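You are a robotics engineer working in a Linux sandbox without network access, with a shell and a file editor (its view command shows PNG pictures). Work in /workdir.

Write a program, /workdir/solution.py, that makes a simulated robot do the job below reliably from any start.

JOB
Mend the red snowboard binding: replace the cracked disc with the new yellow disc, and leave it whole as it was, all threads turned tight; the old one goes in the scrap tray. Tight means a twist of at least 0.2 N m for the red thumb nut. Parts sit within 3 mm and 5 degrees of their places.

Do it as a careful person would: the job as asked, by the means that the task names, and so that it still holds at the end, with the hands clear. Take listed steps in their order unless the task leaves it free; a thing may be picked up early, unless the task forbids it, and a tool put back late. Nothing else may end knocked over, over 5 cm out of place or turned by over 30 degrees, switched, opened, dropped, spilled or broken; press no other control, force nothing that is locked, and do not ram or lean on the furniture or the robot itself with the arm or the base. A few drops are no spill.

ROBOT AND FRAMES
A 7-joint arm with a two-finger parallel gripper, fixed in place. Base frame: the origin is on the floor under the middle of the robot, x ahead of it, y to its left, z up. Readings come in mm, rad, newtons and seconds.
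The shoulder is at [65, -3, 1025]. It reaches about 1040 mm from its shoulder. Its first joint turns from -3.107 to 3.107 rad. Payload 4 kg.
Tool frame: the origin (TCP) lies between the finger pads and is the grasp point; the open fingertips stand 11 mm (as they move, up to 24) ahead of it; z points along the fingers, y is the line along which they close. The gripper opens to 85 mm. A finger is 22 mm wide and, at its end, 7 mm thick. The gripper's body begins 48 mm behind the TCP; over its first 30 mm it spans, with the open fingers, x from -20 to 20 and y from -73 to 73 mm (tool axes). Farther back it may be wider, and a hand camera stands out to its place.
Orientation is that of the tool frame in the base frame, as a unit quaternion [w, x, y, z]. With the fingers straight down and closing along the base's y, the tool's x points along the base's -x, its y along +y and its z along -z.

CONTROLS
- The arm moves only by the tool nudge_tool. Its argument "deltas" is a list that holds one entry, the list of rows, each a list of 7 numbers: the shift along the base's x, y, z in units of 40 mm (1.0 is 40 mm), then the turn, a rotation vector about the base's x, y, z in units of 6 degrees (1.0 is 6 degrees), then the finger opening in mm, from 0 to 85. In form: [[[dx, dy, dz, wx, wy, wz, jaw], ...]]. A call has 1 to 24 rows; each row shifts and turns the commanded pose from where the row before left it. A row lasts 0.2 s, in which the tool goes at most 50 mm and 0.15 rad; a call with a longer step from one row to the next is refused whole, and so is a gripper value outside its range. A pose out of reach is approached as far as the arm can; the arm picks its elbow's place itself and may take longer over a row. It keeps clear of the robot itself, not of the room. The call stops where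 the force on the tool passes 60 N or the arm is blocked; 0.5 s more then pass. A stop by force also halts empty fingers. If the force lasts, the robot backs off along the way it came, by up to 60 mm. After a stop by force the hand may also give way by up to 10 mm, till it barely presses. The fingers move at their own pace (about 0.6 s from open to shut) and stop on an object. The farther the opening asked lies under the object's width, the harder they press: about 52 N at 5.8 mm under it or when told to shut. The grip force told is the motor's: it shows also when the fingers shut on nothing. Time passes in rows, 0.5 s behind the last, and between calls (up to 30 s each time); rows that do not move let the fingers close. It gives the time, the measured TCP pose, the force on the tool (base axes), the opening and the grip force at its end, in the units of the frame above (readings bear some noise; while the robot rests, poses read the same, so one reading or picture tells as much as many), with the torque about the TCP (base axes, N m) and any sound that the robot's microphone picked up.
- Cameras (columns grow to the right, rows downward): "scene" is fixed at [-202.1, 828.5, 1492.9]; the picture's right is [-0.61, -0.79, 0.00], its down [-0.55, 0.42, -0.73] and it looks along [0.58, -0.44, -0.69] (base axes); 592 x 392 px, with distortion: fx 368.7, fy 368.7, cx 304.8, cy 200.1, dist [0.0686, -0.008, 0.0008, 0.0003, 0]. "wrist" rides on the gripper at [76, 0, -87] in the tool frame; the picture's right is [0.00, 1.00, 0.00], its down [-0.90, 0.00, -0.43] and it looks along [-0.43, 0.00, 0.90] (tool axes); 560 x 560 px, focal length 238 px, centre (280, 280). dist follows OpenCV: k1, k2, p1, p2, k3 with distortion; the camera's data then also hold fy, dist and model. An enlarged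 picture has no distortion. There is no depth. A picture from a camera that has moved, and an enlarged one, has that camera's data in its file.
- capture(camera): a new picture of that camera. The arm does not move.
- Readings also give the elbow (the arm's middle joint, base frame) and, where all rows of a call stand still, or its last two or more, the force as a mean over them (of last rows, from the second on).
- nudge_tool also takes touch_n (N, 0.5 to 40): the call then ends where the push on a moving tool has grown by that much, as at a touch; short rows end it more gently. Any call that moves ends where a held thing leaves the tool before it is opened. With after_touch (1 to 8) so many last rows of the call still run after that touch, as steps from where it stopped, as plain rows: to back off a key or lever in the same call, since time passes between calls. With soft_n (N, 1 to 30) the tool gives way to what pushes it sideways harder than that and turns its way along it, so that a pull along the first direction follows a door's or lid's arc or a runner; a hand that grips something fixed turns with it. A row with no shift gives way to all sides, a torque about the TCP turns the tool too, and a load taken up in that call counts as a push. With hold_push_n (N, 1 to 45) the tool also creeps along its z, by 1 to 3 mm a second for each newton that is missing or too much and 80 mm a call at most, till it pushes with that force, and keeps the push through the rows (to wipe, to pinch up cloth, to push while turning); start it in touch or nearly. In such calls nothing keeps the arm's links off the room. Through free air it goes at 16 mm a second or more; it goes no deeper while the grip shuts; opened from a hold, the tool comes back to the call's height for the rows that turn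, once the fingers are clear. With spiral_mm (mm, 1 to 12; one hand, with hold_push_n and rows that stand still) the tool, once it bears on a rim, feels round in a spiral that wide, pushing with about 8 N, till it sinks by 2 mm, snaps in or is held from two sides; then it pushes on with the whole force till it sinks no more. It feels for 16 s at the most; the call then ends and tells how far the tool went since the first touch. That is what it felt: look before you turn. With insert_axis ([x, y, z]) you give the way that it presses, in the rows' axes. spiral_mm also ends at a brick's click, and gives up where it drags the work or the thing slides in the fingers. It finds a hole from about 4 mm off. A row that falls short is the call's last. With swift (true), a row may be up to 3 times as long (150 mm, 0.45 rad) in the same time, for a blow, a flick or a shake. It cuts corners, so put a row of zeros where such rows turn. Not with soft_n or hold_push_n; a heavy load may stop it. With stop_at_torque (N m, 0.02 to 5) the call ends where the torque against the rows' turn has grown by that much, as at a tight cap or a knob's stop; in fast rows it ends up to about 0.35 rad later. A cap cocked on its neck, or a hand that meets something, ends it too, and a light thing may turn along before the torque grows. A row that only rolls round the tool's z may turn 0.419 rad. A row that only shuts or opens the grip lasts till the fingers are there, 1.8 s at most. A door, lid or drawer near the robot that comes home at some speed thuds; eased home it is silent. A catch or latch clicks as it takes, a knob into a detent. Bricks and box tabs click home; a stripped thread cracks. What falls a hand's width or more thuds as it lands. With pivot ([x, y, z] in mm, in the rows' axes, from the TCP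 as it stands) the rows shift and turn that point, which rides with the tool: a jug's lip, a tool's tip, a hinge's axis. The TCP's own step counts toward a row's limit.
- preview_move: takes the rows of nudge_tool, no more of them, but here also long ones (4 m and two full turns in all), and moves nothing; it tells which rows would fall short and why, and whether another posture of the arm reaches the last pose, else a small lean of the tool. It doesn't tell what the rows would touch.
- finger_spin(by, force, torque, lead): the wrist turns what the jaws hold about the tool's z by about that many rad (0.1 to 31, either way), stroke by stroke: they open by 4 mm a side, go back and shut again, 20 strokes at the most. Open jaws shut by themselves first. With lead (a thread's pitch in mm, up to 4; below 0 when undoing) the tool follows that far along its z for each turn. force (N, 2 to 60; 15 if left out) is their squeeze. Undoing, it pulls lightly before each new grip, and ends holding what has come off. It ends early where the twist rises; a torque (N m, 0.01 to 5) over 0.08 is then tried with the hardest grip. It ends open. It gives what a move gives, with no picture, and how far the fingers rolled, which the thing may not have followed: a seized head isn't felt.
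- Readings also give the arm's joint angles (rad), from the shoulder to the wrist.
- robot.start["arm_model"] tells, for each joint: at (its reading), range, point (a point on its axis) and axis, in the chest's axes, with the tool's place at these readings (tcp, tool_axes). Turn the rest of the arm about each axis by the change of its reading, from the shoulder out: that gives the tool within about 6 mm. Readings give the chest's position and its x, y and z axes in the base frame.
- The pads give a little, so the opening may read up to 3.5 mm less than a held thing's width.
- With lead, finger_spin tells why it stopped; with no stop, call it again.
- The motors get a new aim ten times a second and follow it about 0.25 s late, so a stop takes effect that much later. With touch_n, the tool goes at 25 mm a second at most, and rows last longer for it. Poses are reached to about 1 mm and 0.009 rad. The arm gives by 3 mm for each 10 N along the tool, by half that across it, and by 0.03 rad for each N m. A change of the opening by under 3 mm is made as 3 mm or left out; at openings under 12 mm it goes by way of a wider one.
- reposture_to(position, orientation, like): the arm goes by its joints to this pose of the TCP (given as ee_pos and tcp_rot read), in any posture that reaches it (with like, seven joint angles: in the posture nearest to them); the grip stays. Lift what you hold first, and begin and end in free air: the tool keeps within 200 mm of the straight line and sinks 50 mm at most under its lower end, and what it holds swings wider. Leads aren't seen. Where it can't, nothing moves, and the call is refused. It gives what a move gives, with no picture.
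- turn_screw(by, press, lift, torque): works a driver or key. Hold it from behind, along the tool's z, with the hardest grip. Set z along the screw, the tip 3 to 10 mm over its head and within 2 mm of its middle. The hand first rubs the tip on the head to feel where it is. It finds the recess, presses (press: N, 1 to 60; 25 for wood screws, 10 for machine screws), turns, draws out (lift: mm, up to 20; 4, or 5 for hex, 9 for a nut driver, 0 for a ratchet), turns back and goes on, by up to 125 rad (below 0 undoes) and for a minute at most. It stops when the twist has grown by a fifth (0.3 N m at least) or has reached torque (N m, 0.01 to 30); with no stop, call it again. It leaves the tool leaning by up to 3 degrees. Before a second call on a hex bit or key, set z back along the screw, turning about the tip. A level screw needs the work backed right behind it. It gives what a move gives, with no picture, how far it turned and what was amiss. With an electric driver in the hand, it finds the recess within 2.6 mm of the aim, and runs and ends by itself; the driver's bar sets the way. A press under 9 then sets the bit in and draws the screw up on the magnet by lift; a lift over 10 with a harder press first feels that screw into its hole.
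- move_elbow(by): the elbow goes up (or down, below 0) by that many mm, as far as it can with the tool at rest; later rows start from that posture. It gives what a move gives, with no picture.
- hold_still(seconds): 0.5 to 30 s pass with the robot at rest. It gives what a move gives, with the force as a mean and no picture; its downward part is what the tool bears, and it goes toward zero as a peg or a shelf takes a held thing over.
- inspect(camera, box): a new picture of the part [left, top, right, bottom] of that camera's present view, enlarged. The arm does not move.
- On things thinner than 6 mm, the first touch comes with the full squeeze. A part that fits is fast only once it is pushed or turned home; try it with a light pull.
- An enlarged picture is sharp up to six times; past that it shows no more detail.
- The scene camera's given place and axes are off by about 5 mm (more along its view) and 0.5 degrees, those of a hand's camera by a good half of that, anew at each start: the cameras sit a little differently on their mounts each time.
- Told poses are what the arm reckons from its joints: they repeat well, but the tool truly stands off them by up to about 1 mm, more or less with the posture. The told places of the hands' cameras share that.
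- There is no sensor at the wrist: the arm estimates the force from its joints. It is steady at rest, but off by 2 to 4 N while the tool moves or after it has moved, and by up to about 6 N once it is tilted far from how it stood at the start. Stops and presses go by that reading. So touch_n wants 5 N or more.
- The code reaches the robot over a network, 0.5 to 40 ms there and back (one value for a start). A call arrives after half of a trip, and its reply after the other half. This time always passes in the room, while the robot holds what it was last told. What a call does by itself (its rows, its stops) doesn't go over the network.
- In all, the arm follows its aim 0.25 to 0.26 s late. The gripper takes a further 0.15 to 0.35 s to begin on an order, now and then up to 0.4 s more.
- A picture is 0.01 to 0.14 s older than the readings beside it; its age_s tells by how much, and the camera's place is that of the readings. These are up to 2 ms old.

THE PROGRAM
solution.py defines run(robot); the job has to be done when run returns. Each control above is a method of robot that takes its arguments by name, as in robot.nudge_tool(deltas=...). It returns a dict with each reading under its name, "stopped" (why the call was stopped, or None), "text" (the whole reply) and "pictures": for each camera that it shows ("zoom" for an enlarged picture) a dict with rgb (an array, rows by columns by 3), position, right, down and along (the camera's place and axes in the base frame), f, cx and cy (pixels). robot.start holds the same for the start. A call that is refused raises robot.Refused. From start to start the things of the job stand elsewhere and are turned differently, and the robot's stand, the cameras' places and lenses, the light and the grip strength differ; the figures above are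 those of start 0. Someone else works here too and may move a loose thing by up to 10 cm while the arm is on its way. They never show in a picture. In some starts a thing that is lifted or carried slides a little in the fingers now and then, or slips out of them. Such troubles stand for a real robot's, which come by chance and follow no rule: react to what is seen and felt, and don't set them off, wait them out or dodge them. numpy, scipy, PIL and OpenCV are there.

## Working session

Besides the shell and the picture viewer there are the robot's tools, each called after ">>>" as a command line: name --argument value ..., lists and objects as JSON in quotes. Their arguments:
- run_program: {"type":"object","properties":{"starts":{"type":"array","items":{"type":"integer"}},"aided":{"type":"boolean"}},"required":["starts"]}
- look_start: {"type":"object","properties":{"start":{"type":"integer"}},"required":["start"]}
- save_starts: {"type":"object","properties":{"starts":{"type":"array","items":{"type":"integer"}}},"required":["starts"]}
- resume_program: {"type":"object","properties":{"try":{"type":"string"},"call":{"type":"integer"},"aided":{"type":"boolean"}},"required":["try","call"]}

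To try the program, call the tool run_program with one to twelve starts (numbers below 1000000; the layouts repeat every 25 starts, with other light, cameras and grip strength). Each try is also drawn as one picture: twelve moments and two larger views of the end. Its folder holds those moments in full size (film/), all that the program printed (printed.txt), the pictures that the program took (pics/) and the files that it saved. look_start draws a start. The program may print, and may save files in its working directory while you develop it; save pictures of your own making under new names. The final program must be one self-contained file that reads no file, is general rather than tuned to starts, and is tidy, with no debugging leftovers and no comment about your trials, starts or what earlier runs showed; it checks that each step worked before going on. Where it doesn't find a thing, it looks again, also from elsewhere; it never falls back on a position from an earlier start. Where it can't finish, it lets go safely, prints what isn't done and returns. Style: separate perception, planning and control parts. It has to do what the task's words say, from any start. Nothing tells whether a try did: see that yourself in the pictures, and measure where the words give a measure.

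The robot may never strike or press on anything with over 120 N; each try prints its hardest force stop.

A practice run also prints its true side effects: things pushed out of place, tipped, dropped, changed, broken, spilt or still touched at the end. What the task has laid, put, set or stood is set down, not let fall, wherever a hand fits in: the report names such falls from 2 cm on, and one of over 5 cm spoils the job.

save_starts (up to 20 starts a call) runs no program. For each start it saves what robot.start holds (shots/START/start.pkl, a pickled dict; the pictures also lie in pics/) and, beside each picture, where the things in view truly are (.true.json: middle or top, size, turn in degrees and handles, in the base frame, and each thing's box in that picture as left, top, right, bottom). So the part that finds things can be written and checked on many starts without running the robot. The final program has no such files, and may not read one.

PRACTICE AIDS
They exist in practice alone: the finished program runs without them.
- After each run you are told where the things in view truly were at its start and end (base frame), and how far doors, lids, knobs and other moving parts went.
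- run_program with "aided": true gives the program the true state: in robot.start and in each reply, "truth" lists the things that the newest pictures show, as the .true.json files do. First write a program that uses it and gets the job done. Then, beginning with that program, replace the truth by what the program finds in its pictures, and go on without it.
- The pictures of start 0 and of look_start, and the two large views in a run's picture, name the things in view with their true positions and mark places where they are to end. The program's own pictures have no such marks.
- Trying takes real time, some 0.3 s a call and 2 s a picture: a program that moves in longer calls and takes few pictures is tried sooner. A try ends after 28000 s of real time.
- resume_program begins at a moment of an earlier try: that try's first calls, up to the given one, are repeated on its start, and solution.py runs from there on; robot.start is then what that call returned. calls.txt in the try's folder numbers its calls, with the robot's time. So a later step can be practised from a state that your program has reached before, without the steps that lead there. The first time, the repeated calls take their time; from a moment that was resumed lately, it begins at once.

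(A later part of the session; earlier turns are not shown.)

```bash
cd /workdir; for d in runs/026_* runs/023_* runs/022_*; do echo "== $d"; grep -E "calibrate|^\[[0-9]+\] +feel" $d/log.txt | head -4 | cut -c1-220; done 2>/dev/null | head -150
```

```text
== runs/026_start0
[23] calibrate 003 [1.1 0.3 1.9][-0. -0. -0.] 0.94 post [-522.   27.  254.] z 770.71 TRUTH-err [ 0.   0.2 -0.9] dyaw -0.0 tilt 0.0/0
[29] feel 23.0 p=[   0.5 -119.7   25.5] l=[-0.  0.] f=-103 F=[-2. -0.  3.] w=0.0
[30] calibrate 004 [0.1 0. 1. ][-0. -0. -0.3] 0.95 post [-523.   24.  253.] z 771.75 TRUTH-err [0.1 0.2 0.2] dyaw -0.3 tilt 0.0/0
[72]   feel 0.7 p=[-35.4   0.2  89.8] l=[-0. -0.] f=90 F=[-0.  0.  2.] w=62.3
== runs/026_start102
[34] calibrate 003 [ 1.7 -1.7 5.8][-0.  0.  0.6] 0.93 post [-472.  -65.  251.] z 773.88 TRUTH-err [-1.1 -1.3  2.3] dyaw 0.7 tilt 0.0/0
[40] feel 17.7 p=[  -0.3 -120.2   20.1] l=[ 0. -0.] f=-92 F=[-2.  1.  1.] w=0.0
[41] calibrate 004 [-0.2 -0.1 -4.3][-0.  0.  0.9] 0.92 post [-473.  -57.  255.] z 769.54 TRUTH-err [-1.3 -1.3 -2. ] dyaw 1.6 tilt 0.0/0
[81]   feel 0.2 p=[-35.    0.2  90. ] l=[0. 0.] f=90 F=[-1.  1.  1.] w=62.4
== runs/026_start103
[45] calibrate 003 [ 0.3 -0.8 3.1][-0. -0.  0.1] 0.97 post [-455.  -78.  252.] z 772.64 TRUTH-err [ 0.1 -0.1  1.1] dyaw 0.3 tilt 0.0/0
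[52] feel 21.0 p=[  -0.4 -120.5   23.4] l=[-0. -0.] f=-90 F=[-3.  1.  1.] w=0.0
[53] calibrate 004 [-0.1 -0. -1.1][-0. -0. -0.1] 0.95 post [-455.  -78.  253.] z 771.58 TRUTH-err [ 0.1 -0.2  0. ] dyaw 0.2 tilt 0.0/0
[97]   feel 1.3 p=[-35.7   0.7  89.3] l=[-0. -0.] f=90 F=[1. 0. 0.] w=62.3
== runs/026_start105
[20] calibrate 003 [ 0.5 0.3 -3.9][-0. -0.  0.2] 0.95 post [-573. -117.  253.] z 771.73 TRUTH-err [ 0.3 -0.3  0.2] dyaw 0.5 tilt 0.0/0
[26] feel 21.2 p=[  -0.1 -120.1   23.7] l=[ 0. -0.] f=-88 F=[-1. -0.  4.] w=0.0
[27] calibrate 004 [-0.1 -0. -0.8][-0. -0. -0.1] 0.95 post [-573. -118.  254.] z 770.94 TRUTH-err [ 0.2 -0.3 -0.6] dyaw 0.4 tilt 0.0/0
[72]   feel 0.3 p=[-34.9  -0.3  90. ] l=[0. 0.] f=90 F=[-0. -0.  2.] w=62.3
== runs/026_start107
[18] calibrate 003 [ 3.7 0.1 -3.1][-0. -0.  0.2] 0.95 post [-572.  -19.  253.] z 771.41 TRUTH-err [-1.1  0.1 -0.2] dyaw 0.4 tilt 0.0/0
[24] feel 21.6 p=[   0.1 -120.    24.1] l=[-0.  0.] f=-98 F=[-2. -0.  1.] w=0.0
[25] calibrate 004 [-0.  0. -0.4][ 0. -0.  0.2] 0.96 post [-572.  -17.  254.] z 771.03 TRUTH-err [-1.1  0.1 -0.5] dyaw 0.5 tilt 0.0/0
[69]   feel 1.5 p=[-34.5   0.7  88.8] l=[0. 0.] f=90 F=[-1. -1.  1.] w=62.4
== runs/026_start110
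[21] calibrate 003 [-3.1 -1.1 -4.2][-0. 0. -0.] 0.96 post [-571.  -73.  254.] z 771.3 TRUTH-err [-0.9 -0.5 -0.3] dyaw -0.0 tilt 0.0/0
[27] feel 21.6 p=[  -0.  -120.4   24.1] l=[-0.  0.] f=-93 F=[ 1. -1.  1.] w=0.0
[28] calibrate 004 [-0. -0. -0.4][-0.  0.  0.1] 0.95 post [-571.  -72.  254.] z 770.94 TRUTH-err [-0.9 -0.5 -0.6] dyaw 0.0 tilt 0.0/0
[73]   feel 0.4 p=[-35.1   0.   89.8] l=[ 0. -0.] f=90 F=[-0. -1.  0.] w=62.4
== runs/026_start111
[19] calibrate 003 [-0.7 2.8 -6. ][ 0. -0. -0.5] 0.93 post [-622.  -78.  252.] z 773.01 TRUTH-err [0.4 0.7 1.4] dyaw -0.5 tilt 0.0/0
[26] feel 20.9 p=[  -0.3 -120.7   23.3] l=[-0.  0.] f=-93 F=[ 0. -0.  2.] w=0.0
[27] calibrate 004 [-0.1 -0.1 -1.1][ 0. -0. -0.5] 0.93 post [-621.  -83.  253.] z 771.89 TRUTH-err [0.4 0.6 0.3] dyaw -0.9 tilt 0.0/0
[71]   feel 0.3 p=[-34.8   0.3  90. ] l=[-0.  0.] f=90 F=[1. 2. 1.] w=61.9
== runs/026_start112
[24] calibrate 003 [ 2.  2.1 -2.2][-0. -0. -0.4] 0.97 post [-572.  -71.  252.] z 773.09 TRUTH-err [ 0.2 -0.3  1.5] dyaw 0.1 tilt 0.0/0
[30] feel 20.6 p=[  -0.3 -121.9   23. ] l=[ 0. -0.] f=-93 F=[-0. -0. -1.] w=0.0
[31] calibrate 004 [-0.1 -0.1 -1.5][-0. -0. -0.2] 0.96 post [-572.  -73.  253.] z 771.64 TRUTH-err [ 0.1 -0.4  0.1] dyaw -0.1 tilt 0.0/0
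[71]   feel 0.9 p=[-35.7   0.   89.7] l=[ 0. -0.] f=90 F=[-0.  0. -1.] w=62.1
== runs/026_start54
[21] calibrate 003 [ 2.5 1.7 -2.4][ 0. -0.1 -0.3] 0.95 post [-523.   72.  253.] z 771.85 TRUTH-err [ 0.1 -0.1  0.3] dyaw -0.5 tilt 0.0/0
[28] feel 22.3 p=[   0.6 -120.3   24.7] l=[0. 0.] f=-108 F=[-0.  1.  1.] w=0.0
[28] calibrate 004 [ 0. -0.  0.3][ 0. -0.1 -0.1] 0.95 post [-524.   72.  253.] z 772.11 TRUTH-err [ 0.1 -0.1  0.5] dyaw -0.6 tilt 0.0/0
[70]   feel 0.6 p=[-34.8   0.3  89.5] l=[-0. -0.] f=90 F=[-2.  0. -0.] w=62.1
== runs/026_start79
[21] calibrate 003 [-1. -1.1 -0.8][ 0. -0. -0.2] 0.95 post [-522.   74.  252.] z 772.43 TRUTH-err [-0.9 -0.2  0.8] dyaw -0.4 tilt 0.0/0
[28] feel 21.0 p=[  -1.6 -119.3   23.4] l=[-0. -0.] f=-108 F=[-0. -1.  2.] w=0.0
[29] calibrate 004 [-0.1 -0. -1.1][ 0.  0. -0.2] 0.95 post [-522.   72.  253.] z 771.37 TRUTH-err [-1.  -0.2 -0.2] dyaw -0.6 tilt 0.0/0
[78]   feel 0.4 p=[-35.    0.2  89.7] l=[0. 0.] f=90 F=[ 1. -1. -0.] w=61.9
== runs/026_start81
[22] calibrate 003 [-1.6 3.3 1.1][0. 0. 1.] 0.92 post [-621.  -15.  254.] z 771.15 TRUTH-err [-1.1  1.  -0.4] dyaw 0.8 tilt 0.0/0
[28] feel 21.8 p=[  -1.  -120.    24.2] l=[ 0. -0.] f=-99 F=[-1. -0.  1.] w=0.0
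[29] calibrate 004 [-0.  0. -0.2][0. 0. 0.5] 0.94 post [-621.  -10.  254.] z 770.94 TRUTH-err [-1.1  1.  -0.6] dyaw 1.3 tilt 0.0/0
[75]   feel 0.8 p=[-35.3   1.2  89.3] l=[-15.  -0.] f=-90 F=[-1. -0. -1.] w=62.0
== runs/026_start83
[21] calibrate 003 [-4.3 2.4 7.7][ 0. -0. -0.2] 0.95 post [-572.  -30.  252.] z 773.19 TRUTH-err [-0.2 -0.1  1.6] dyaw -0.8 tilt 0.0/0
[27] feel 19.1 p=[   1.4 -120.3   21.5] l=[0. 0.] f=-97 F=[-0. -1.  1.] w=0.0
[28] calibrate 004 [-0.2 -0.1 -2.9][ 0. -0. -0.7] 0.93 post [-572.  -37.  255.] z 770.28 TRUTH-err [-0.4 -0.2 -1.3] dyaw -1.4 tilt 0.0/0
[74]   feel 1.0 p=[-34.9   0.2  89. ] l=[0. 0.] f=90 F=[ 0. -3. -1.] w=62.2
== runs/023_start0
[22] calibrate 003 [0.9 0.5 1.8][ 0. -0. -0.1] 0.95 post [-522.   26.  255.] z 770.6 TRUTH-err [-0.   0.2 -1. ] dyaw -0.1 tilt 0.0/0
[29] feel 23.3 p=[  -0.4 -119.2   25.7] l=[-0. -0.] f=-103 F=[-1.  0.  3.] w=0.0
[30] calibrate 004 [0.1 0. 1.2][-0. -0. -0.4] 0.95 post [-523.   23.  253.] z 771.85 TRUTH-err [0.1 0.2 0.3] dyaw -0.6 tilt 0.0/0
[71]   feel 0.5 p=[-34.8   0.3  89.7] l=[-0. -0.] f=90 F=[-1.  0.  1.] w=62.3
== runs/023_start1
[20] calibrate 003 [ 1.6 0.9 -5.9][-0. -0. -0.] 0.96 post [-472.  -74.  254.] z 771.22 TRUTH-err [ 0.1  0.7 -0.4] dyaw -0.1 tilt 0.0/0
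[27] feel 22.5 p=[  -1.2 -120.6   24.9] l=[-0.  0.] f=-92 F=[-1.  1.  2.] w=0.0
[28] calibrate 004 [0. 0. 0.4][-0. -0.  0.1] 0.96 post [-472.  -73.  253.] z 771.66 TRUTH-err [0.2 0.7 0.1] dyaw -0.0 tilt 0.0/0
[69]   feel 0.8 p=[-35.1  -0.2  89.2] l=[-0. -0.] f=90 F=[-0.  1.  1.] w=62.1
== runs/023_start3
[24] calibrate 003 [-2.7 3.5 0.2][ 0. -0.  0.1] 0.94 post [-455.  -80.  252.] z 773.15 TRUTH-err [ 0.1 -0.1  1.6] dyaw 0.0 tilt 0.0/0
[31] feel 20.1 p=[  -0.5 -118.7   22.5] l=[-0.  0.] f=110 F=[-0.  1.  1.] w=0.0
[32] calibrate 004 [-0.1 0. -2. ][-0. -0. -0.1] 0.95 post [-455.  -81.  254.] z 771.18 TRUTH-err [-0.  -0.1 -0.4] dyaw -0.0 tilt 0.0/0
[74]   feel 0.9 p=[-34.6  -0.5  89.3] l=[0. 0.] f=90 F=[-1.  1. -0.] w=62.4
== runs/023_start37
[21] calibrate 003 [-4.6 1.7 -4.1][ 0. -0. 0.] 0.94 post [-572.  -73.  255.] z 770.4 TRUTH-err [ 0.1 -0.3 -1.2] dyaw -0.1 tilt 0.0/0
[28] feel 23.1 p=[   0.3 -120.7   25.6] l=[-0. -0.] f=-93 F=[-1.  2.  2.] w=0.0
[28] calibrate 004 [0.1 0. 1.1][-0. -0.  0.1] 0.95 post [-572.  -73.  253.] z 771.53 TRUTH-err [ 0.1 -0.3 -0. ] dyaw -0.0 tilt 0.0/0
[73]   feel 0.4 p=[-35.   -0.1  90.4] l=[ 0. -0.] f=90 F=[-1.  1.  1.] w=62.3
== runs/023_start5
[20] calibrate 003 [ 2.1 -1.7 -4.1][-0. -0.  0.2] 0.95 post [-572. -124.  252.] z 773.5 TRUTH-err [ 0.5 -0.1  1.9] dyaw -0.2 tilt 0.0/0
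[26] feel 20.3 p=[  -1.6 -121.4   22.7] l=[-0.  0.] f=-88 F=[-2. -2.  5.] w=0.0
[27] calibrate 004 [-0.1 -0.1 -1.8][-0. -0. -0.2] 0.95 post [-571. -126.  253.] z 771.7 TRUTH-err [ 0.4 -0.2  0.1] dyaw -0.4 tilt 0.0/0
[69]   feel 0.5 p=[-34.8   0.4  89.8] l=[0. 0.] f=90 F=[-2. -2.  3.] w=62.4
== runs/023_start54
[23] calibrate 003 [ 2.3 1.7 -2.1][-0. -0. -0.3] 0.95 post [-523.   73.  253.] z 772.14 TRUTH-err [-0.  -0.1  0.6] dyaw -0.5 tilt 0.0/0
[29] feel 22.0 p=[   0.7 -120.6   24.4] l=[ 0. -0.] f=-108 F=[-2.  1.  1.] w=0.0
[30] calibrate 004 [-0. -0. -0.][-0. -0. -0.1] 0.96 post [-523.   72.  253.] z 772.12 TRUTH-err [-0.  -0.1  0.5] dyaw -0.6 tilt 0.0/0
[69]   feel 0.3 p=[-35.1  -0.   90. ] l=[-0.  0.] f=90 F=[-1. -0.  2.] w=62.1
== runs/023_start77
[20] calibrate 003 [ 1.7 0.8 -0.1][ 0. -0.  0.1] 0.94 post [-472.  -75.  253.] z 772.44 TRUTH-err [-0.3  0.   0.9] dyaw -0.3 tilt 0.0/0
[26] feel 20.9 p=[  -0.3 -120.5   23.4] l=[ 0. -0.] f=-91 F=[-1. -1.  2.] w=0.0
[27] calibrate 004 [-0.1 -0.1 -1.1][-0. -0. -0.2] 0.95 post [-471.  -77.  254.] z 771.36 TRUTH-err [-0.4 -0.1 -0.2] dyaw -0.5 tilt 0.0/0
[70]   feel 0.9 p=[-34.8  -0.6  89.4] l=[ 0. -0.] f=90 F=[-0. -1.  0.] w=62.4
== runs/023_start79
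[23] calibrate 003 [-1. -1.3 -1.3][ 0. -0. 0.] 0.96 post [-522.   76.  253.] z 771.89 TRUTH-err [-0.8 -0.4  0.3] dyaw -0.2 tilt 0.0/0
[30] feel 21.6 p=[  -0.8 -118.8   24. ] l=[ 0. -0.] f=-108 F=[-1. -1.  3.] w=0.0
[30] calibrate 004 [-0. -0. -0.4][ 0. -0. -0.] 0.96 post [-522.   75.  253.] z 771.47 TRUTH-err [-0.9 -0.4 -0.1] dyaw -0.2 tilt 0.0/0
[73]   feel 0.4 p=[-34.5   0.1  89.7] l=[0. 0.] f=90 F=[-1.  0.  0.] w=61.9
== runs/023_start81
[22] calibrate 003 [-1.7 3.7 0.3][-0.  0.  0.6] 0.95 post [-621.  -18.  255.] z 770.02 TRUTH-err [-0.9  0.3 -1.6] dyaw 0.4 tilt 0.0/0
[28] feel 22.5 p=[  -0.8 -120.8   25. ] l=[-0.  0.] f=-99 F=[ 0. -1.  1.] w=0.0
[29] calibrate 004 [0. 0. 0.5][0. 0. 0.3] 0.93 post [-622.  -15.  254.] z 770.53 TRUTH-err [-0.9  0.4 -1. ] dyaw 0.7 tilt 0.0/0
[104]   feel 1.1 p=[-34.4   1.1  88.8] l=[-15.   0.] f=-90 F=[-3.  0. -1.] w=62.0
== runs/023_start83
[22] calibrate 003 [-4.4 2.7 6. ][ 0. -0. -0.1] 0.97 post [-572.  -29.  254.] z 771.67 TRUTH-err [-0.1  0.1  0.1] dyaw -0.6 tilt 0.0/0
[29] feel 20.7 p=[   0.2 -119.9   23.2] l=[0. 0.] f=-97 F=[ 1. -3.  0.] w=0.0
[30] calibrate 004 [-0.1 -0. -1.3][ 0. -0. -0.3] 0.96 post [-572.  -32.  255.] z 770.37 TRUTH-err [-0.1  0.  -1.2] dyaw -0.9 tilt 0.0/0
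== runs/023_start86
[21] calibrate 003 [ 0.4 -2.9 -2.6][-0. -0.  0.3] 0.94 post [-622.  -72.  254.] z 770.34 TRUTH-err [-0.2  0.4 -1.2] dyaw 0.1 tilt 0.0/0
[27] feel 23.0 p=[   0.3 -119.8   25.5] l=[-0.  0.] f=-93 F=[-1. -1.  1.] w=0.0
[28] calibrate 004 [0.1 0. 1. ][ 0. -0.  0.2] 0.93 post [-623.  -70.  253.] z 771.34 TRUTH-err [-0.1  0.4 -0.2] dyaw 0.3 tilt 0.0/0
[74]   feel 0.5 p=[-35.   -0.   89.6] l=[-0.  0.] f=90 F=[ 0.  1. -1.] w=62.4
== runs/023_start9
[23] calibrate 003 [-0.7 2. -7.4][ 0. -0. -0.1] 0.95 post [-472.  -77.  253.] z 771.41 TRUTH-err [ 0.5  1.  -0.2] dyaw -0.5 tilt 0.0/0
[30] feel 22.1 p=[  -0.2 -119.6   24.6] l=[-0.  0.] f=-91 F=[ 0. -1.  2.] w=0.0
[30] calibrate 004 [0. 0. 0.1][ 0. -0. 0.] 0.95 post [-472.  -77.  253.] z 771.52 TRUTH-err [ 0.5  1.  -0.1] dyaw -0.5 tilt 0.0/0
[73]   feel 0.5 p=[-35.2   0.2  89.9] l=[0. 0.] f=90 F=[-1. -1.  1.] w=62.1
== runs/022_start0
[22] calibrate 003 [ 1.2 -0.1 3.8][-0. -0. 0.] 0.95 post [-522.   28.  252.] z 772.64 TRUTH-err [0.1 0.1 1.1] dyaw 0.0 tilt 0.0/0
[28] feel 21.1 p=[   0.1 -119.6   23.6] l=[ 0. -0.] f=-103 F=[-1.  0.  3.] w=0.0
[29] calibrate 004 [-0.1 -0. -0.9][-0. -0.  0.2] 0.95 post [-522.   30.  253.] z 771.77 TRUTH-err [0.  0.1 0.2] dyaw 0.2 tilt 0.0/0
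[70]   feel 0.5 p=[-35.1  -0.1  89.6] l=[-0.  0.] f=90 F=[-1. -0.  1.] w=62.3
== runs/022_start1
[20] calibrate 003 [ 1.8 0.7 -5.6][ 0. -0.  0.3] 0.96 post [-473.  -72.  253.] z 771.4 TRUTH-err [ 0.2  0.7 -0.2] dyaw 0.1 tilt 0.0/0
[26] feel 22.3 p=[  -1.6 -119.7   24.7] l=[0. 0.] f=-91 F=[-1.  1.  2.] w=0.0
[27] calibrate 004 [0. 0. 0.3][ 0. -0.  0.2] 0.96 post [-473.  -70.  253.] z 771.67 TRUTH-err [0.2 0.7 0.1] dyaw 0.3 tilt 0.0/0
[77]   feel 0.9 p=[-34.8  -0.3  89.1] l=[-0. -0.] f=90 F=[-0.  0.  1.] w=62.1
== runs/022_start11
[20] calibrate 003 [ 0.1 -1.3 -9.8][-0.  0.  0.4] 0.95 post [-623.  -68.  253.] z 771.95 TRUTH-err [-0.   0.1  0.4] dyaw 0.4 tilt 0.0/0
[27] feel 20.4 p=[   0.2 -119.6   22.9] l=[-0. -0.] f=-94 F=[-2. -2.  2.] w=0.0
[28] calibrate 004 [-0.1 -0. -1.6][-0. 0. 0.] 0.95 post [-623.  -68.  255.] z 770.35 TRUTH-err [-0.1  0.1 -1.2] dyaw 0.4 tilt 0.0/0
[66]   feel 0.5 p=[-34.9   0.1  89.6] l=[ 0. -0.] f=90 F=[-1.  1.  1.] w=62.1
== runs/022_start2
[22] calibrate 003 [0.6 4.3 0.3][-0. -0. -0.4] 0.95 post [-472.  -76.  253.] z 771.99 TRUTH-err [-0.2  0.6  0.4] dyaw -0.3 tilt 0.0/0
[28] feel 21.3 p=[  -0.5 -119.9   23.8] l=[-0. -0.] f=-91 F=[-3.  1.  1.] w=0.0
[29] calibrate 004 [-0. -0. -0.7][-0. -0. -0.] 0.95 post [-472.  -76.  254.] z 771.33 TRUTH-err [-0.2  0.6 -0.2] dyaw -0.4 tilt 0.0/0
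[70]   feel 0.8 p=[-34.8  -0.6  89.6] l=[ 0. -0.] f=90 F=[-1. -1. -0.] w=62.4
== runs/022_start3
[23] calibrate 003 [-2.5 3.6 -1. ][0. 0. 0.] 0.95 post [-455.  -80.  253.] z 772.12 TRUTH-err [-0.2 -0.1  0.5] dyaw 0.0 tilt 0.0/0
[31] feel 21.3 p=[   0.5 -118.6   23.7] l=[0. 0.] f=110 F=[ 1.  2. -0.] w=0.0
[32] calibrate 004 [-0.1 0. -0.7][0. 0. 0.] 0.96 post [-454.  -80.  253.] z 771.38 TRUTH-err [-0.3 -0.1 -0.2] dyaw 0.0 tilt 0.0/0
[76]   feel 0.6 p=[-34.3   0.2  89.7] l=[-0.  0.] f=90 F=[-1.  2. -0.] w=62.4
== runs/022_start37
[21] calibrate 003 [-4.5 1.5 -2.6][ 0. -0.  0.4] 0.96 post [-573.  -69.  253.] z 772.0 TRUTH-err [ 0.1 -0.2  0.4] dyaw 0.4 tilt 0.0/0
[27] feel 21.5 p=[   0.1 -120.7   24. ] l=[-0.  0.] f=-93 F=[-0.  2.  1.] w=0.0
[28] calibrate 004 [-0.1 -0. -0.5][ 0. -0.  0.3] 0.95 post [-573.  -66.  253.] z 771.54 TRUTH-err [ 0.1 -0.2 -0. ] dyaw 0.7 tilt 0.0/0
[69]   feel 0.7 p=[-34.6   0.5  90.5] l=[-0. -0.] f=90 F=[1. 1. 1.] w=62.3
== runs/022_start5
```

```bash
cd /workdir; ls runs/026_start102 | head -20; cat dev/e5.py
```

```text
001_spots.jpg
001_spots.pkl
002_rec.jpg
002_rec.pkl
003_cal.jpg
003_cal.pkl
004_cal.jpg
004_cal.pkl
005_spots.jpg
005_spots.pkl
006_rec.jpg
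006_rec.pkl
007_spots.jpg
007_spots.pkl
008_rec.jpg
008_rec.pkl
009_hand.jpg
009_hand.pkl
010_hand.jpg
010_hand.pkl

def run(robot):
    robot=Spy(robot); j=Job(robot); a=j.arm
    J=lambda t: say(t,np.degrees(a.reply['joint angles']).round(),state())
    J('start'); j.survey(); J('surveyed')
    for tw,like7 in ((60,-120),(-90,90),(150,-30),(15,-165)):
        h=j.reach.haven(hand_pose((0,0,200),j.reach.outward((0,0,200))+tw)); j.go(h); J('haven')
        o=np.degrees(a.reply['joint angles'][0])
        try:
            a.note(robot.reposture_to(position=a.reply['ee_pos'],orientation=a.reply['tcp_rot'],like=np.radians([o,16,0,77,170*(1 if like7<0 else -1),-25,like7]).tolist())); a.aim=a.tool
        except robot.Refused as e: say('refused',e)
        J('flipped')
        a.travel(j.way_to(hand_pose((0,0,220),j.reach.outward((0,0,200))+tw)),36); J('down')
        j.go(hand_pose((0,100,150),j.reach.outward((0,0,200))-tw)); J('gone')
```

```bash
cd /workdir; cut -c1-210 runs/026_start102/log.txt | head -120
```

```text
[0] spots 001 [[385.0, 407.0, 838.0], [399.0, 271.0, 838.0], [-89.0, 872.0, 838.0]]
[5] sag 25 [119. -21.  75.  90.  20.  95. 137.] p=[-194.4 -210.9  374.1] l=[-0.  0.] f=135 F=[0. 0. 0.] w=85.3
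[10] sag 28 [152. -27. 109.  78.  59.  36. 121.] p=[ 151.  -380.7  504.7] l=[-27. -56.] f=134 F=[-1. -1.  1.] w=85.3
[16] UNTANGLED [ 16.  16.  -2.  77.   0.  25. 161.] p=[ 150.7 -381.   504.6] l=[-27. -56.] f=134 F=[-1.  0. -1.] w=85.3
[21] recognise 002 [10.  0. 68.] [-9.8 9.3 2.8][0. 0. 0.7] 0.92 2s
[32]  move_elbow {'by': 32.57885435390264} [  86.   34.   31.   83.    3.   72. -106.]
[34] calibrate 003 [ 1.7 -1.7 5.8][-0.  0.  0.6] 0.93 post [-472.  -65.  251.] z 773.88 TRUTH-err [-1.1 -1.3  2.3] dyaw 0.7 tilt 0.0/0
[40]    ! stopped in row 14: F touch
[40] feel 17.7 p=[  -0.3 -120.2   20.1] l=[ 0. -0.] f=-92 F=[-2.  1.  1.] w=0.0
[41] calibrate 004 [-0.2 -0.1 -4.3][-0.  0.  0.9] 0.92 post [-473.  -57.  255.] z 769.54 TRUTH-err [-1.3 -1.3 -2. ] dyaw 1.6 tilt 0.0/0
[41] find_tray
[50]  spots 005 [[-12.0, 365.0, -10.0], [280.0, 52.0, -10.0], [274.0, 179.0, -10.0]]
[51]  recognise 006 [-12. 365. -10.] [-14.9 361.1 -32.6][-0.4 -0.4 53.3] 0.97 2s
[51] tray [-14.9 361.1 -32.6][-0.4 -0.4 53.3] TRUTH-err [ 0.3 -5.8  4.7] dyaw 1.9 tilt 0.5/None
[51] search yellow disc
[54]  spots 007 [[226.0, 325.0, -10.0]]
[64]   move_elbow {'by': 94.85145167593126} [ 41.  50. -20.  76. -48.  40.  98.]
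[68]  recognise 008 [226. 325. -10.] [230.4 318.9 -32.3][-0.7 1.1 70.4] 0.96 5s
[68] found [230.4 318.9 -31.7][-0.7 1.1 70.4] TRUTH-err [-0.6 -2.6 -1.3] dyaw 1.0 tilt 1.3/0
[68] bring strap
[81]   feel 0.2 p=[-35.    0.2  90. ] l=[0. 0.] f=90 F=[-1.  1.  1.] w=62.4
[84]  take True cost 7 p=[-34.4   0.   90.4] l=[ 0. -0.] f=90 F=[0. 1. 1.] w=43.7 goal [ 105. -160.  -18.2][0. 0. 0.]
[84]   in-hand 009 moved [2.3 1. 0.5][ 0.7 -1. -0.1] 0.94
[87]     ! heard: pop
[87]    in-hand 010 moved [-0.2 -0. -0.1][-0.  0.4 -0. ] 0.95
[87]     load [-0.2 0.5 18.6][ 0.4 -0.  0. ] TRUTH-err [-1.7 -2.9 -2.8] dyaw 1.6 tilt 0.4/0
[93]    in-hand 011 moved [0.1 0. 0.1][ 0.2 -0.5 0. ] 0.95
[93]     load [ 105.3 -161.5  12.6][-0.5 0. -0.1] TRUTH-err [-1.9 -2.6 -3.8] dyaw 1.5 tilt 0.5/1
[95]   feel 1.1 p=[  70.2 -160.5   79.4] l=[ 0. -0.] f=90 F=[-1. -0.  1.] w=43.7
[96]      ! stopped in row 4: F touch
[96]   feel 5.7 p=[  71.1 -160.8   71.8] l=[ 0. -0.] f=90 F=[-1.  1.  0.] w=43.7
[99]   let go p=[  70.6 -160.6  117.3] l=[ 0. -0.] f=90 F=[-1.  2.  0.] w=61.9
[100]   confirm strap 012 True 0.92 moved [1.  0.5] [ 105.2 -159.5 -19. ][-0.1 0.4 0.2] TRUTH-err [-1.7 -1.2 -4.2] dyaw 1.9 tilt 0.4/0
[100] bring highback
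[111]   feel 1.0 p=[ 89.7 -35.8 112.6] l=[23. -5.] f=62 F=[-1.  1.  2.] w=29.9
[113]  take True cost 7 p=[ 88.8 -37.1 112.5] l=[23. -4.] f=62 F=[-4.  0.  1.] w=6.5 goal [-152.7 -160.  -35.5][0. 0. 0.]
[114]   in-hand 013 moved [-1.8 0.4 0.6][ 0.1 -0.4 0.3] 0.89
[116]     ! heard: pop
[117]    in-hand 014 moved [ 0.1 -0.  0.1][ 0.1 -0.1 -0.1] 0.91
[117]     load [ 1.3 0.5 18.3][-0.3 -0.1 -0. ] TRUTH-err [-1.   0.1 -2.6] dyaw 1.6 tilt 0.3/0
[122]    in-hand 015 moved [ 0. 0. -0.][-0.1 0.1 -0.2] 0.93
[122]     load [-152.8 -160.1  12.8][0. 0.3 0.1] TRUTH-err [-1.4  0.3 -1.6] dyaw 1.7 tilt 0.3/0
[125]   feel 0.8 p=[ -63.3 -196.8   85.2] l=[23. -4.] f=62 F=[-1.  2.  1.] w=6.0
[126]      ! stopped in row 4: F touch
[126]   feel 7.5 p=[ -63.7 -196.8   78.5] l=[24. -4.] f=62 F=[0. 1. 2.] w=6.0
[128]   let go p=[ -65.7 -215.3  120.3] l=[23. -4.] f=62 F=[-1.  1. -1.] w=29.9
[129]   confirm highback 016 True 0.95 moved [1.8 0.5] [-154.9 -160.7 -35. ][0.1 0.3 0.4] TRUTH-err [-2.8 -0.7 -3.4] dyaw 2.0 tilt 0.3/0
[129] bring footbed
[141]   feel 0.5 p=[10.2 -0.4 33.8] l=[0. 0.] f=-0 F=[-2.  1.  1.] w=74.4
[143]  take True cost 3 p=[10.   0.2 34. ] l=[0. 0.] f=-0 F=[-2.  1.  1.] w=54.1 goal [ 0. 135. -5.][0. 0. 0.]
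[144]   in-hand 017 moved [0.4 0.6 0.5][-0.1 -0.1 -0.2] 0.93
[146]     ! heard: pop
[147]    in-hand 018 moved [ 0.1 -0. -0. ][ 0.1 0.1 -0.1] 0.92
[147]     load [ 0.3 -0.4 18.8][ 0.1 -0.1 0.1] TRUTH-err [-0.6 -1.7 -3.2] dyaw 1.7 tilt 0.2/0
[151]    in-hand 019 moved [-0.1 -0.  0.3][0.1 0. 0. ] 0.94
[151]     load [ -0.2 135.4 25.3][ 0.1 -0.3 0. ] TRUTH-err [-0.7 -1.7 -2.7] dyaw 1.7 tilt 0.3/0
[153]   feel 0.2 p=[ 10.2 135.2  37.3] l=[ 0. -0.] f=-0 F=[-2.  1.  2.] w=54.1
[154]      ! stopped in row 4: F touch
[154]   feel 5.6 p=[ 10.4 135.6  28.8] l=[ 0. -0.] f=-0 F=[-0.  1.  1.] w=54.1
[157]   let go p=[ 10.1 135.2  74.2] l=[0. 0.] f=-0 F=[0. 0. 2.] w=74.4
[158]   confirm footbed 020 True 0.97 moved [0.4 0.4] [ 0.3 135.1 -5. ][-0.  0.2 0.3] TRUTH-err [-0.8 -2.7 -2. ] dyaw 1.9 tilt 0.2/0
[160] confirm baseplate 021 True 0.92 moved [0.8 0.5] [-0.3 -0.8 -0.2][-0.3 0.4 0.1] TRUTH-err [-1.5 -2.  -2.2] dyaw 1.7 tilt 0.5/0
[160] bring thumb nut
[167]   feel 0.5 p=[25.   0.3 42.8] l=[0. 0.] f=10 F=[1. 1. 1.] w=34.3
[169]  take True cost 3 p=[25.1 -0.2 42.9] l=[0. 0.] f=10 F=[ 1. -1.  0.] w=24.4 goal [  0. -120.  0.][0. 0. 0.]
[236]  is_held_down True p=[24.7  0.7 47.3] l=[-0. -0.] f=167 F=[-2.  2. -3.] w=23.9
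[252]  is_held_down True p=[25.5  0.3 48. ] l=[-0. -0.] f=167 F=[ 2. -0.  1.] w=23.9
[265]  is_held_down False p=[25.4  0.4 54.8] l=[ 0. -0.] f=167 F=[-1.  1.  1.] w=24.7
[267]    in-hand 022 moved [ 3.4 0.1 -0.7][-0.9 0.9 -0.4] 0.95
[267]     load [21.2 1.2 41.5][ 0.7 -1.6 167.1] TRUTH-err [-1.3  0.3 -3. ] dyaw -10.3 tilt 1.2/0
[275]    in-hand 023 moved [-0.2 0.  0. ][-0.  0.6 -0.3] 0.97
[275]     load [ -0.4 -120.4  11.7][ 0.2 -0.4 0.3] TRUTH-err [-1.1 -1.5 -2.8] dyaw -10.1 tilt 0.4/1
[275]   feel 1.0 p=[  -3.6 -120.1   32.6] l=[1. 2.] f=-0 F=[-1. -0.  2.] w=24.7
[277]      ! stopped in row 4: F touch
[277]   feel 6.0 p=[  -3.  -120.7   25.4] l=[1. 2.] f=-0 F=[-1.  1.  3.] w=24.7
[279]   let go p=[  -2.4 -121.4   70. ] l=[1. 2.] f=-1 F=[-1. -0.  2.] w=34.3
[280]   confirm thumb nut 024 True 0.96 moved [0.9 2.1] [ -0.1 -120.8  0.3][ 0. -0.1 -2.1] TRUTH-err [-1.5 -1.2 -2.2] dyaw -9.5 tilt 0.1/0
[280] bring thumb nut
[289]   feel 0.4 p=[-24.8   0.3  43. ] l=[0. 0.] f=10 F=[-1.  1.  2.] w=34.3
[291]  take True cost 4 p=[-25.    1.1  43.1] l=[0. 0.] f=10 F=[-2.  3.  3.] w=24.4 goal [  0. -185.  0.][0. 0. 0.]
[361]  is_held_down True p=[-25.    1.7  47.3] l=[ 0. -0.] f=168 F=[-2.  6.  2.] w=23.9
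[376]  is_held_down True p=[-24.8   1.9  48.1] l=[ 0. -0.] f=168 F=[-4.  6. -1.] w=23.9
[390]  is_held_down False p=[-24.4  -0.6  55.1] l=[-0. -0.] f=167 F=[-2.  1. -2.] w=23.9
[392]    in-hand 025 moved [ 4.  0.4 -0.6][ 0.1 1.2 -0.2] 0.94
[392]     load [-28.8  0.9 41.8][ 1.5  0.6 167.7] TRUTH-err [-1.7  0.2 -1.6] dyaw 1.3 tilt 1.1/1
[400]   sag 25 [ 11.  46. -34.  94.  31.  51. -11.] p=[  -3.1 -186.3   37.1] l=[0. 1.] f=-0 F=[-2. -1. -0.] w=23.9
[400]    in-hand 026 moved [-0.  0.2 0.1][ 0.5 0.1 -0.2] 0.97
[400]     load [  0.8 -186.5  11.7][0.8 0.1 0.3] TRUTH-err [-0.9 -1.3 -2.8] dyaw 2.0 tilt 0.8/2
[402]   feel 1.9 p=[  -3.4 -186.    32.9] l=[-0.  1.] f=0 F=[-0. -1.  2.] w=23.9
[403]      ! stopped in row 4: F touch
[403]   feel 6.5 p=[  -3.1 -185.8   25.9] l=[-0.  1.] f=0 F=[-0.  0.  2.] w=23.9
[405]   let go p=[  -2.6 -186.2   70.7] l=[-0.  1.] f=-0 F=[-2.  0.  1.] w=33.5
[406]   confirm thumb nut 027 True 0.96 moved [1.2 0.4] [  0.3 -186.1  0.2][-0. -0. -0.4] TRUTH-err [-1.3 -0.7 -2.2] dyaw 1.2 tilt 0.0/0
[406] bring cracked disc
[408]   sag 23 [ 31.  41. -36.  96.  29.  53. -32.] p=[-0.3  0.2 77.7] l=[-0.  0.] f=-0 F=[-1.  0. -0.] w=42.9
[415]   feel 0.8 p=[-0.4 -0.2 31.6] l=[0. 0.] f=0 F=[-2.  1.  2.] w=42.9
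[418]  take True cost 8 p=[-0.4  0.5 31.9] l=[0. 0.] f=-0 F=[-2.  3.  2.] w=29.9 goal [-14.9 361.1 -29.1][-0.4 -0.4 53.3]
[418]   in-hand 028 moved [0.3 0.1 0.5][ 0.3 0.2 -1. ] 0.96
[422]    in-hand 029 moved [ 0.4 0. -0. ][ 0.1 -0.4 -0.3] 0.92
[422]     load [ 0.8 -0.6 27.5][-0.1 0.3 0.3] TRUTH-err [-1.1 -1.3 -2.1] dyaw 1.0 tilt 0.3/0
[427]   move_elbow {'by': 34.87756403701914} [ 80.  56. -20.  64.  19.  63.  -1.]
[429]  confirm scrap tray 030 True 0.89 moved [4.3 0.5] [-16. 365. -33.7][-0.7 0.1 53.3] TRUTH-err [-0.8 -1.8  3.6] dyaw 1.9 tilt 0.7/None
[432]    in-hand 031 moved [-0. -0.1 0.2][-0.2 -0.2 -0. ] 0.92
[432]     load [-14.8 360.4 -17.6][-0.6 -0.1 53.3] TRUTH-err [-0.1 -1.5 -3.2] dyaw 0.9 tilt 0.6/1
[433]   feel 0.5 p=[-15.9 360.4  10.9] l=[ 0. -0.] f=53 F=[-1. -0.  1.] w=29.9
[434]      ! stopped in row 4: F touch
[434]   feel 6.3 p=[-16.3 360.6   3.2] l=[ 0. -0.] f=53 F=[-2.  1.  1.] w=29.9
[437]   let go p=[-16.2 359.8  48.3] l=[ 0. -0.] f=53 F=[-0.  1. -0.] w=42.9
[437]   confirm cracked disc 032 True 0.94 moved [0.6 1.2] [-15.4 361.1 -29.5][-0.1 0.2 54.3] TRUTH-err [-0.1 -1.5 -3.1] dyaw 1.9 tilt 0.3/0
[438] confirm scrap tray 033 True 0.94 moved [0.3 0.3] [-16. 365. -34.][-0.6 0.4 53.4] TRUTH-err [-0.7 -1.8  3.3] dyaw 2.0 tilt 0.7/None
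[443]  confirm baseplate 034 True 0.92 moved [0.6 0.5] [-0.5 -0.3 -0.4][-0.2 0.5 0.1] TRUTH-err [-1.7 -1.5 -2.5] dyaw 1.7 tilt 0.5/0
[443] baseplate [-0.2 0.5 -0.2][0.1 0. 0. ]
[443] bring yellow disc
[448]   confirm yellow disc 035 True 0.89 moved [2.5 1.2] [229.5 319.2 -34. ][-1.1 -0. 70.6] TRUTH-err [-1.6 -2.4 -3.6] dyaw 1.2 tilt 1.0/0
[457]   feel 0.6 p=[227.8 316.4   0.1] l=[ 28. -11.] f=-109 F=[-0. -1.  2.] w=42.9
[459]  take True cost 40 p=[228.1 316.6   0.8] l=[ 27. -11.] f=-109 F=[-0.  1.  3.] w=29.9 goal [0. 0. 0.][ 0.  0. 180.]
[461]    in-hand 036 moved [-0.8 0.4 1.3][ 0. -0.2 -0.5] 0.93
[461]     load [229.5 320.3 -23.6][-1.1 -0.3 71. ] TRUTH-err [-1.7 -1.3 -5.3] dyaw 1.6 tilt 1.1/0
[472]    in-hand 037 moved [-0.1 0. -0.2][ 0.  0.3 -0.1] 0.92
[472]     load [ 0.  0.4 32.7][ -0.4 -0.1 179.8] TRUTH-err [-1.3 -1.  -2.9] dyaw 1.4 tilt 0.2/1
```

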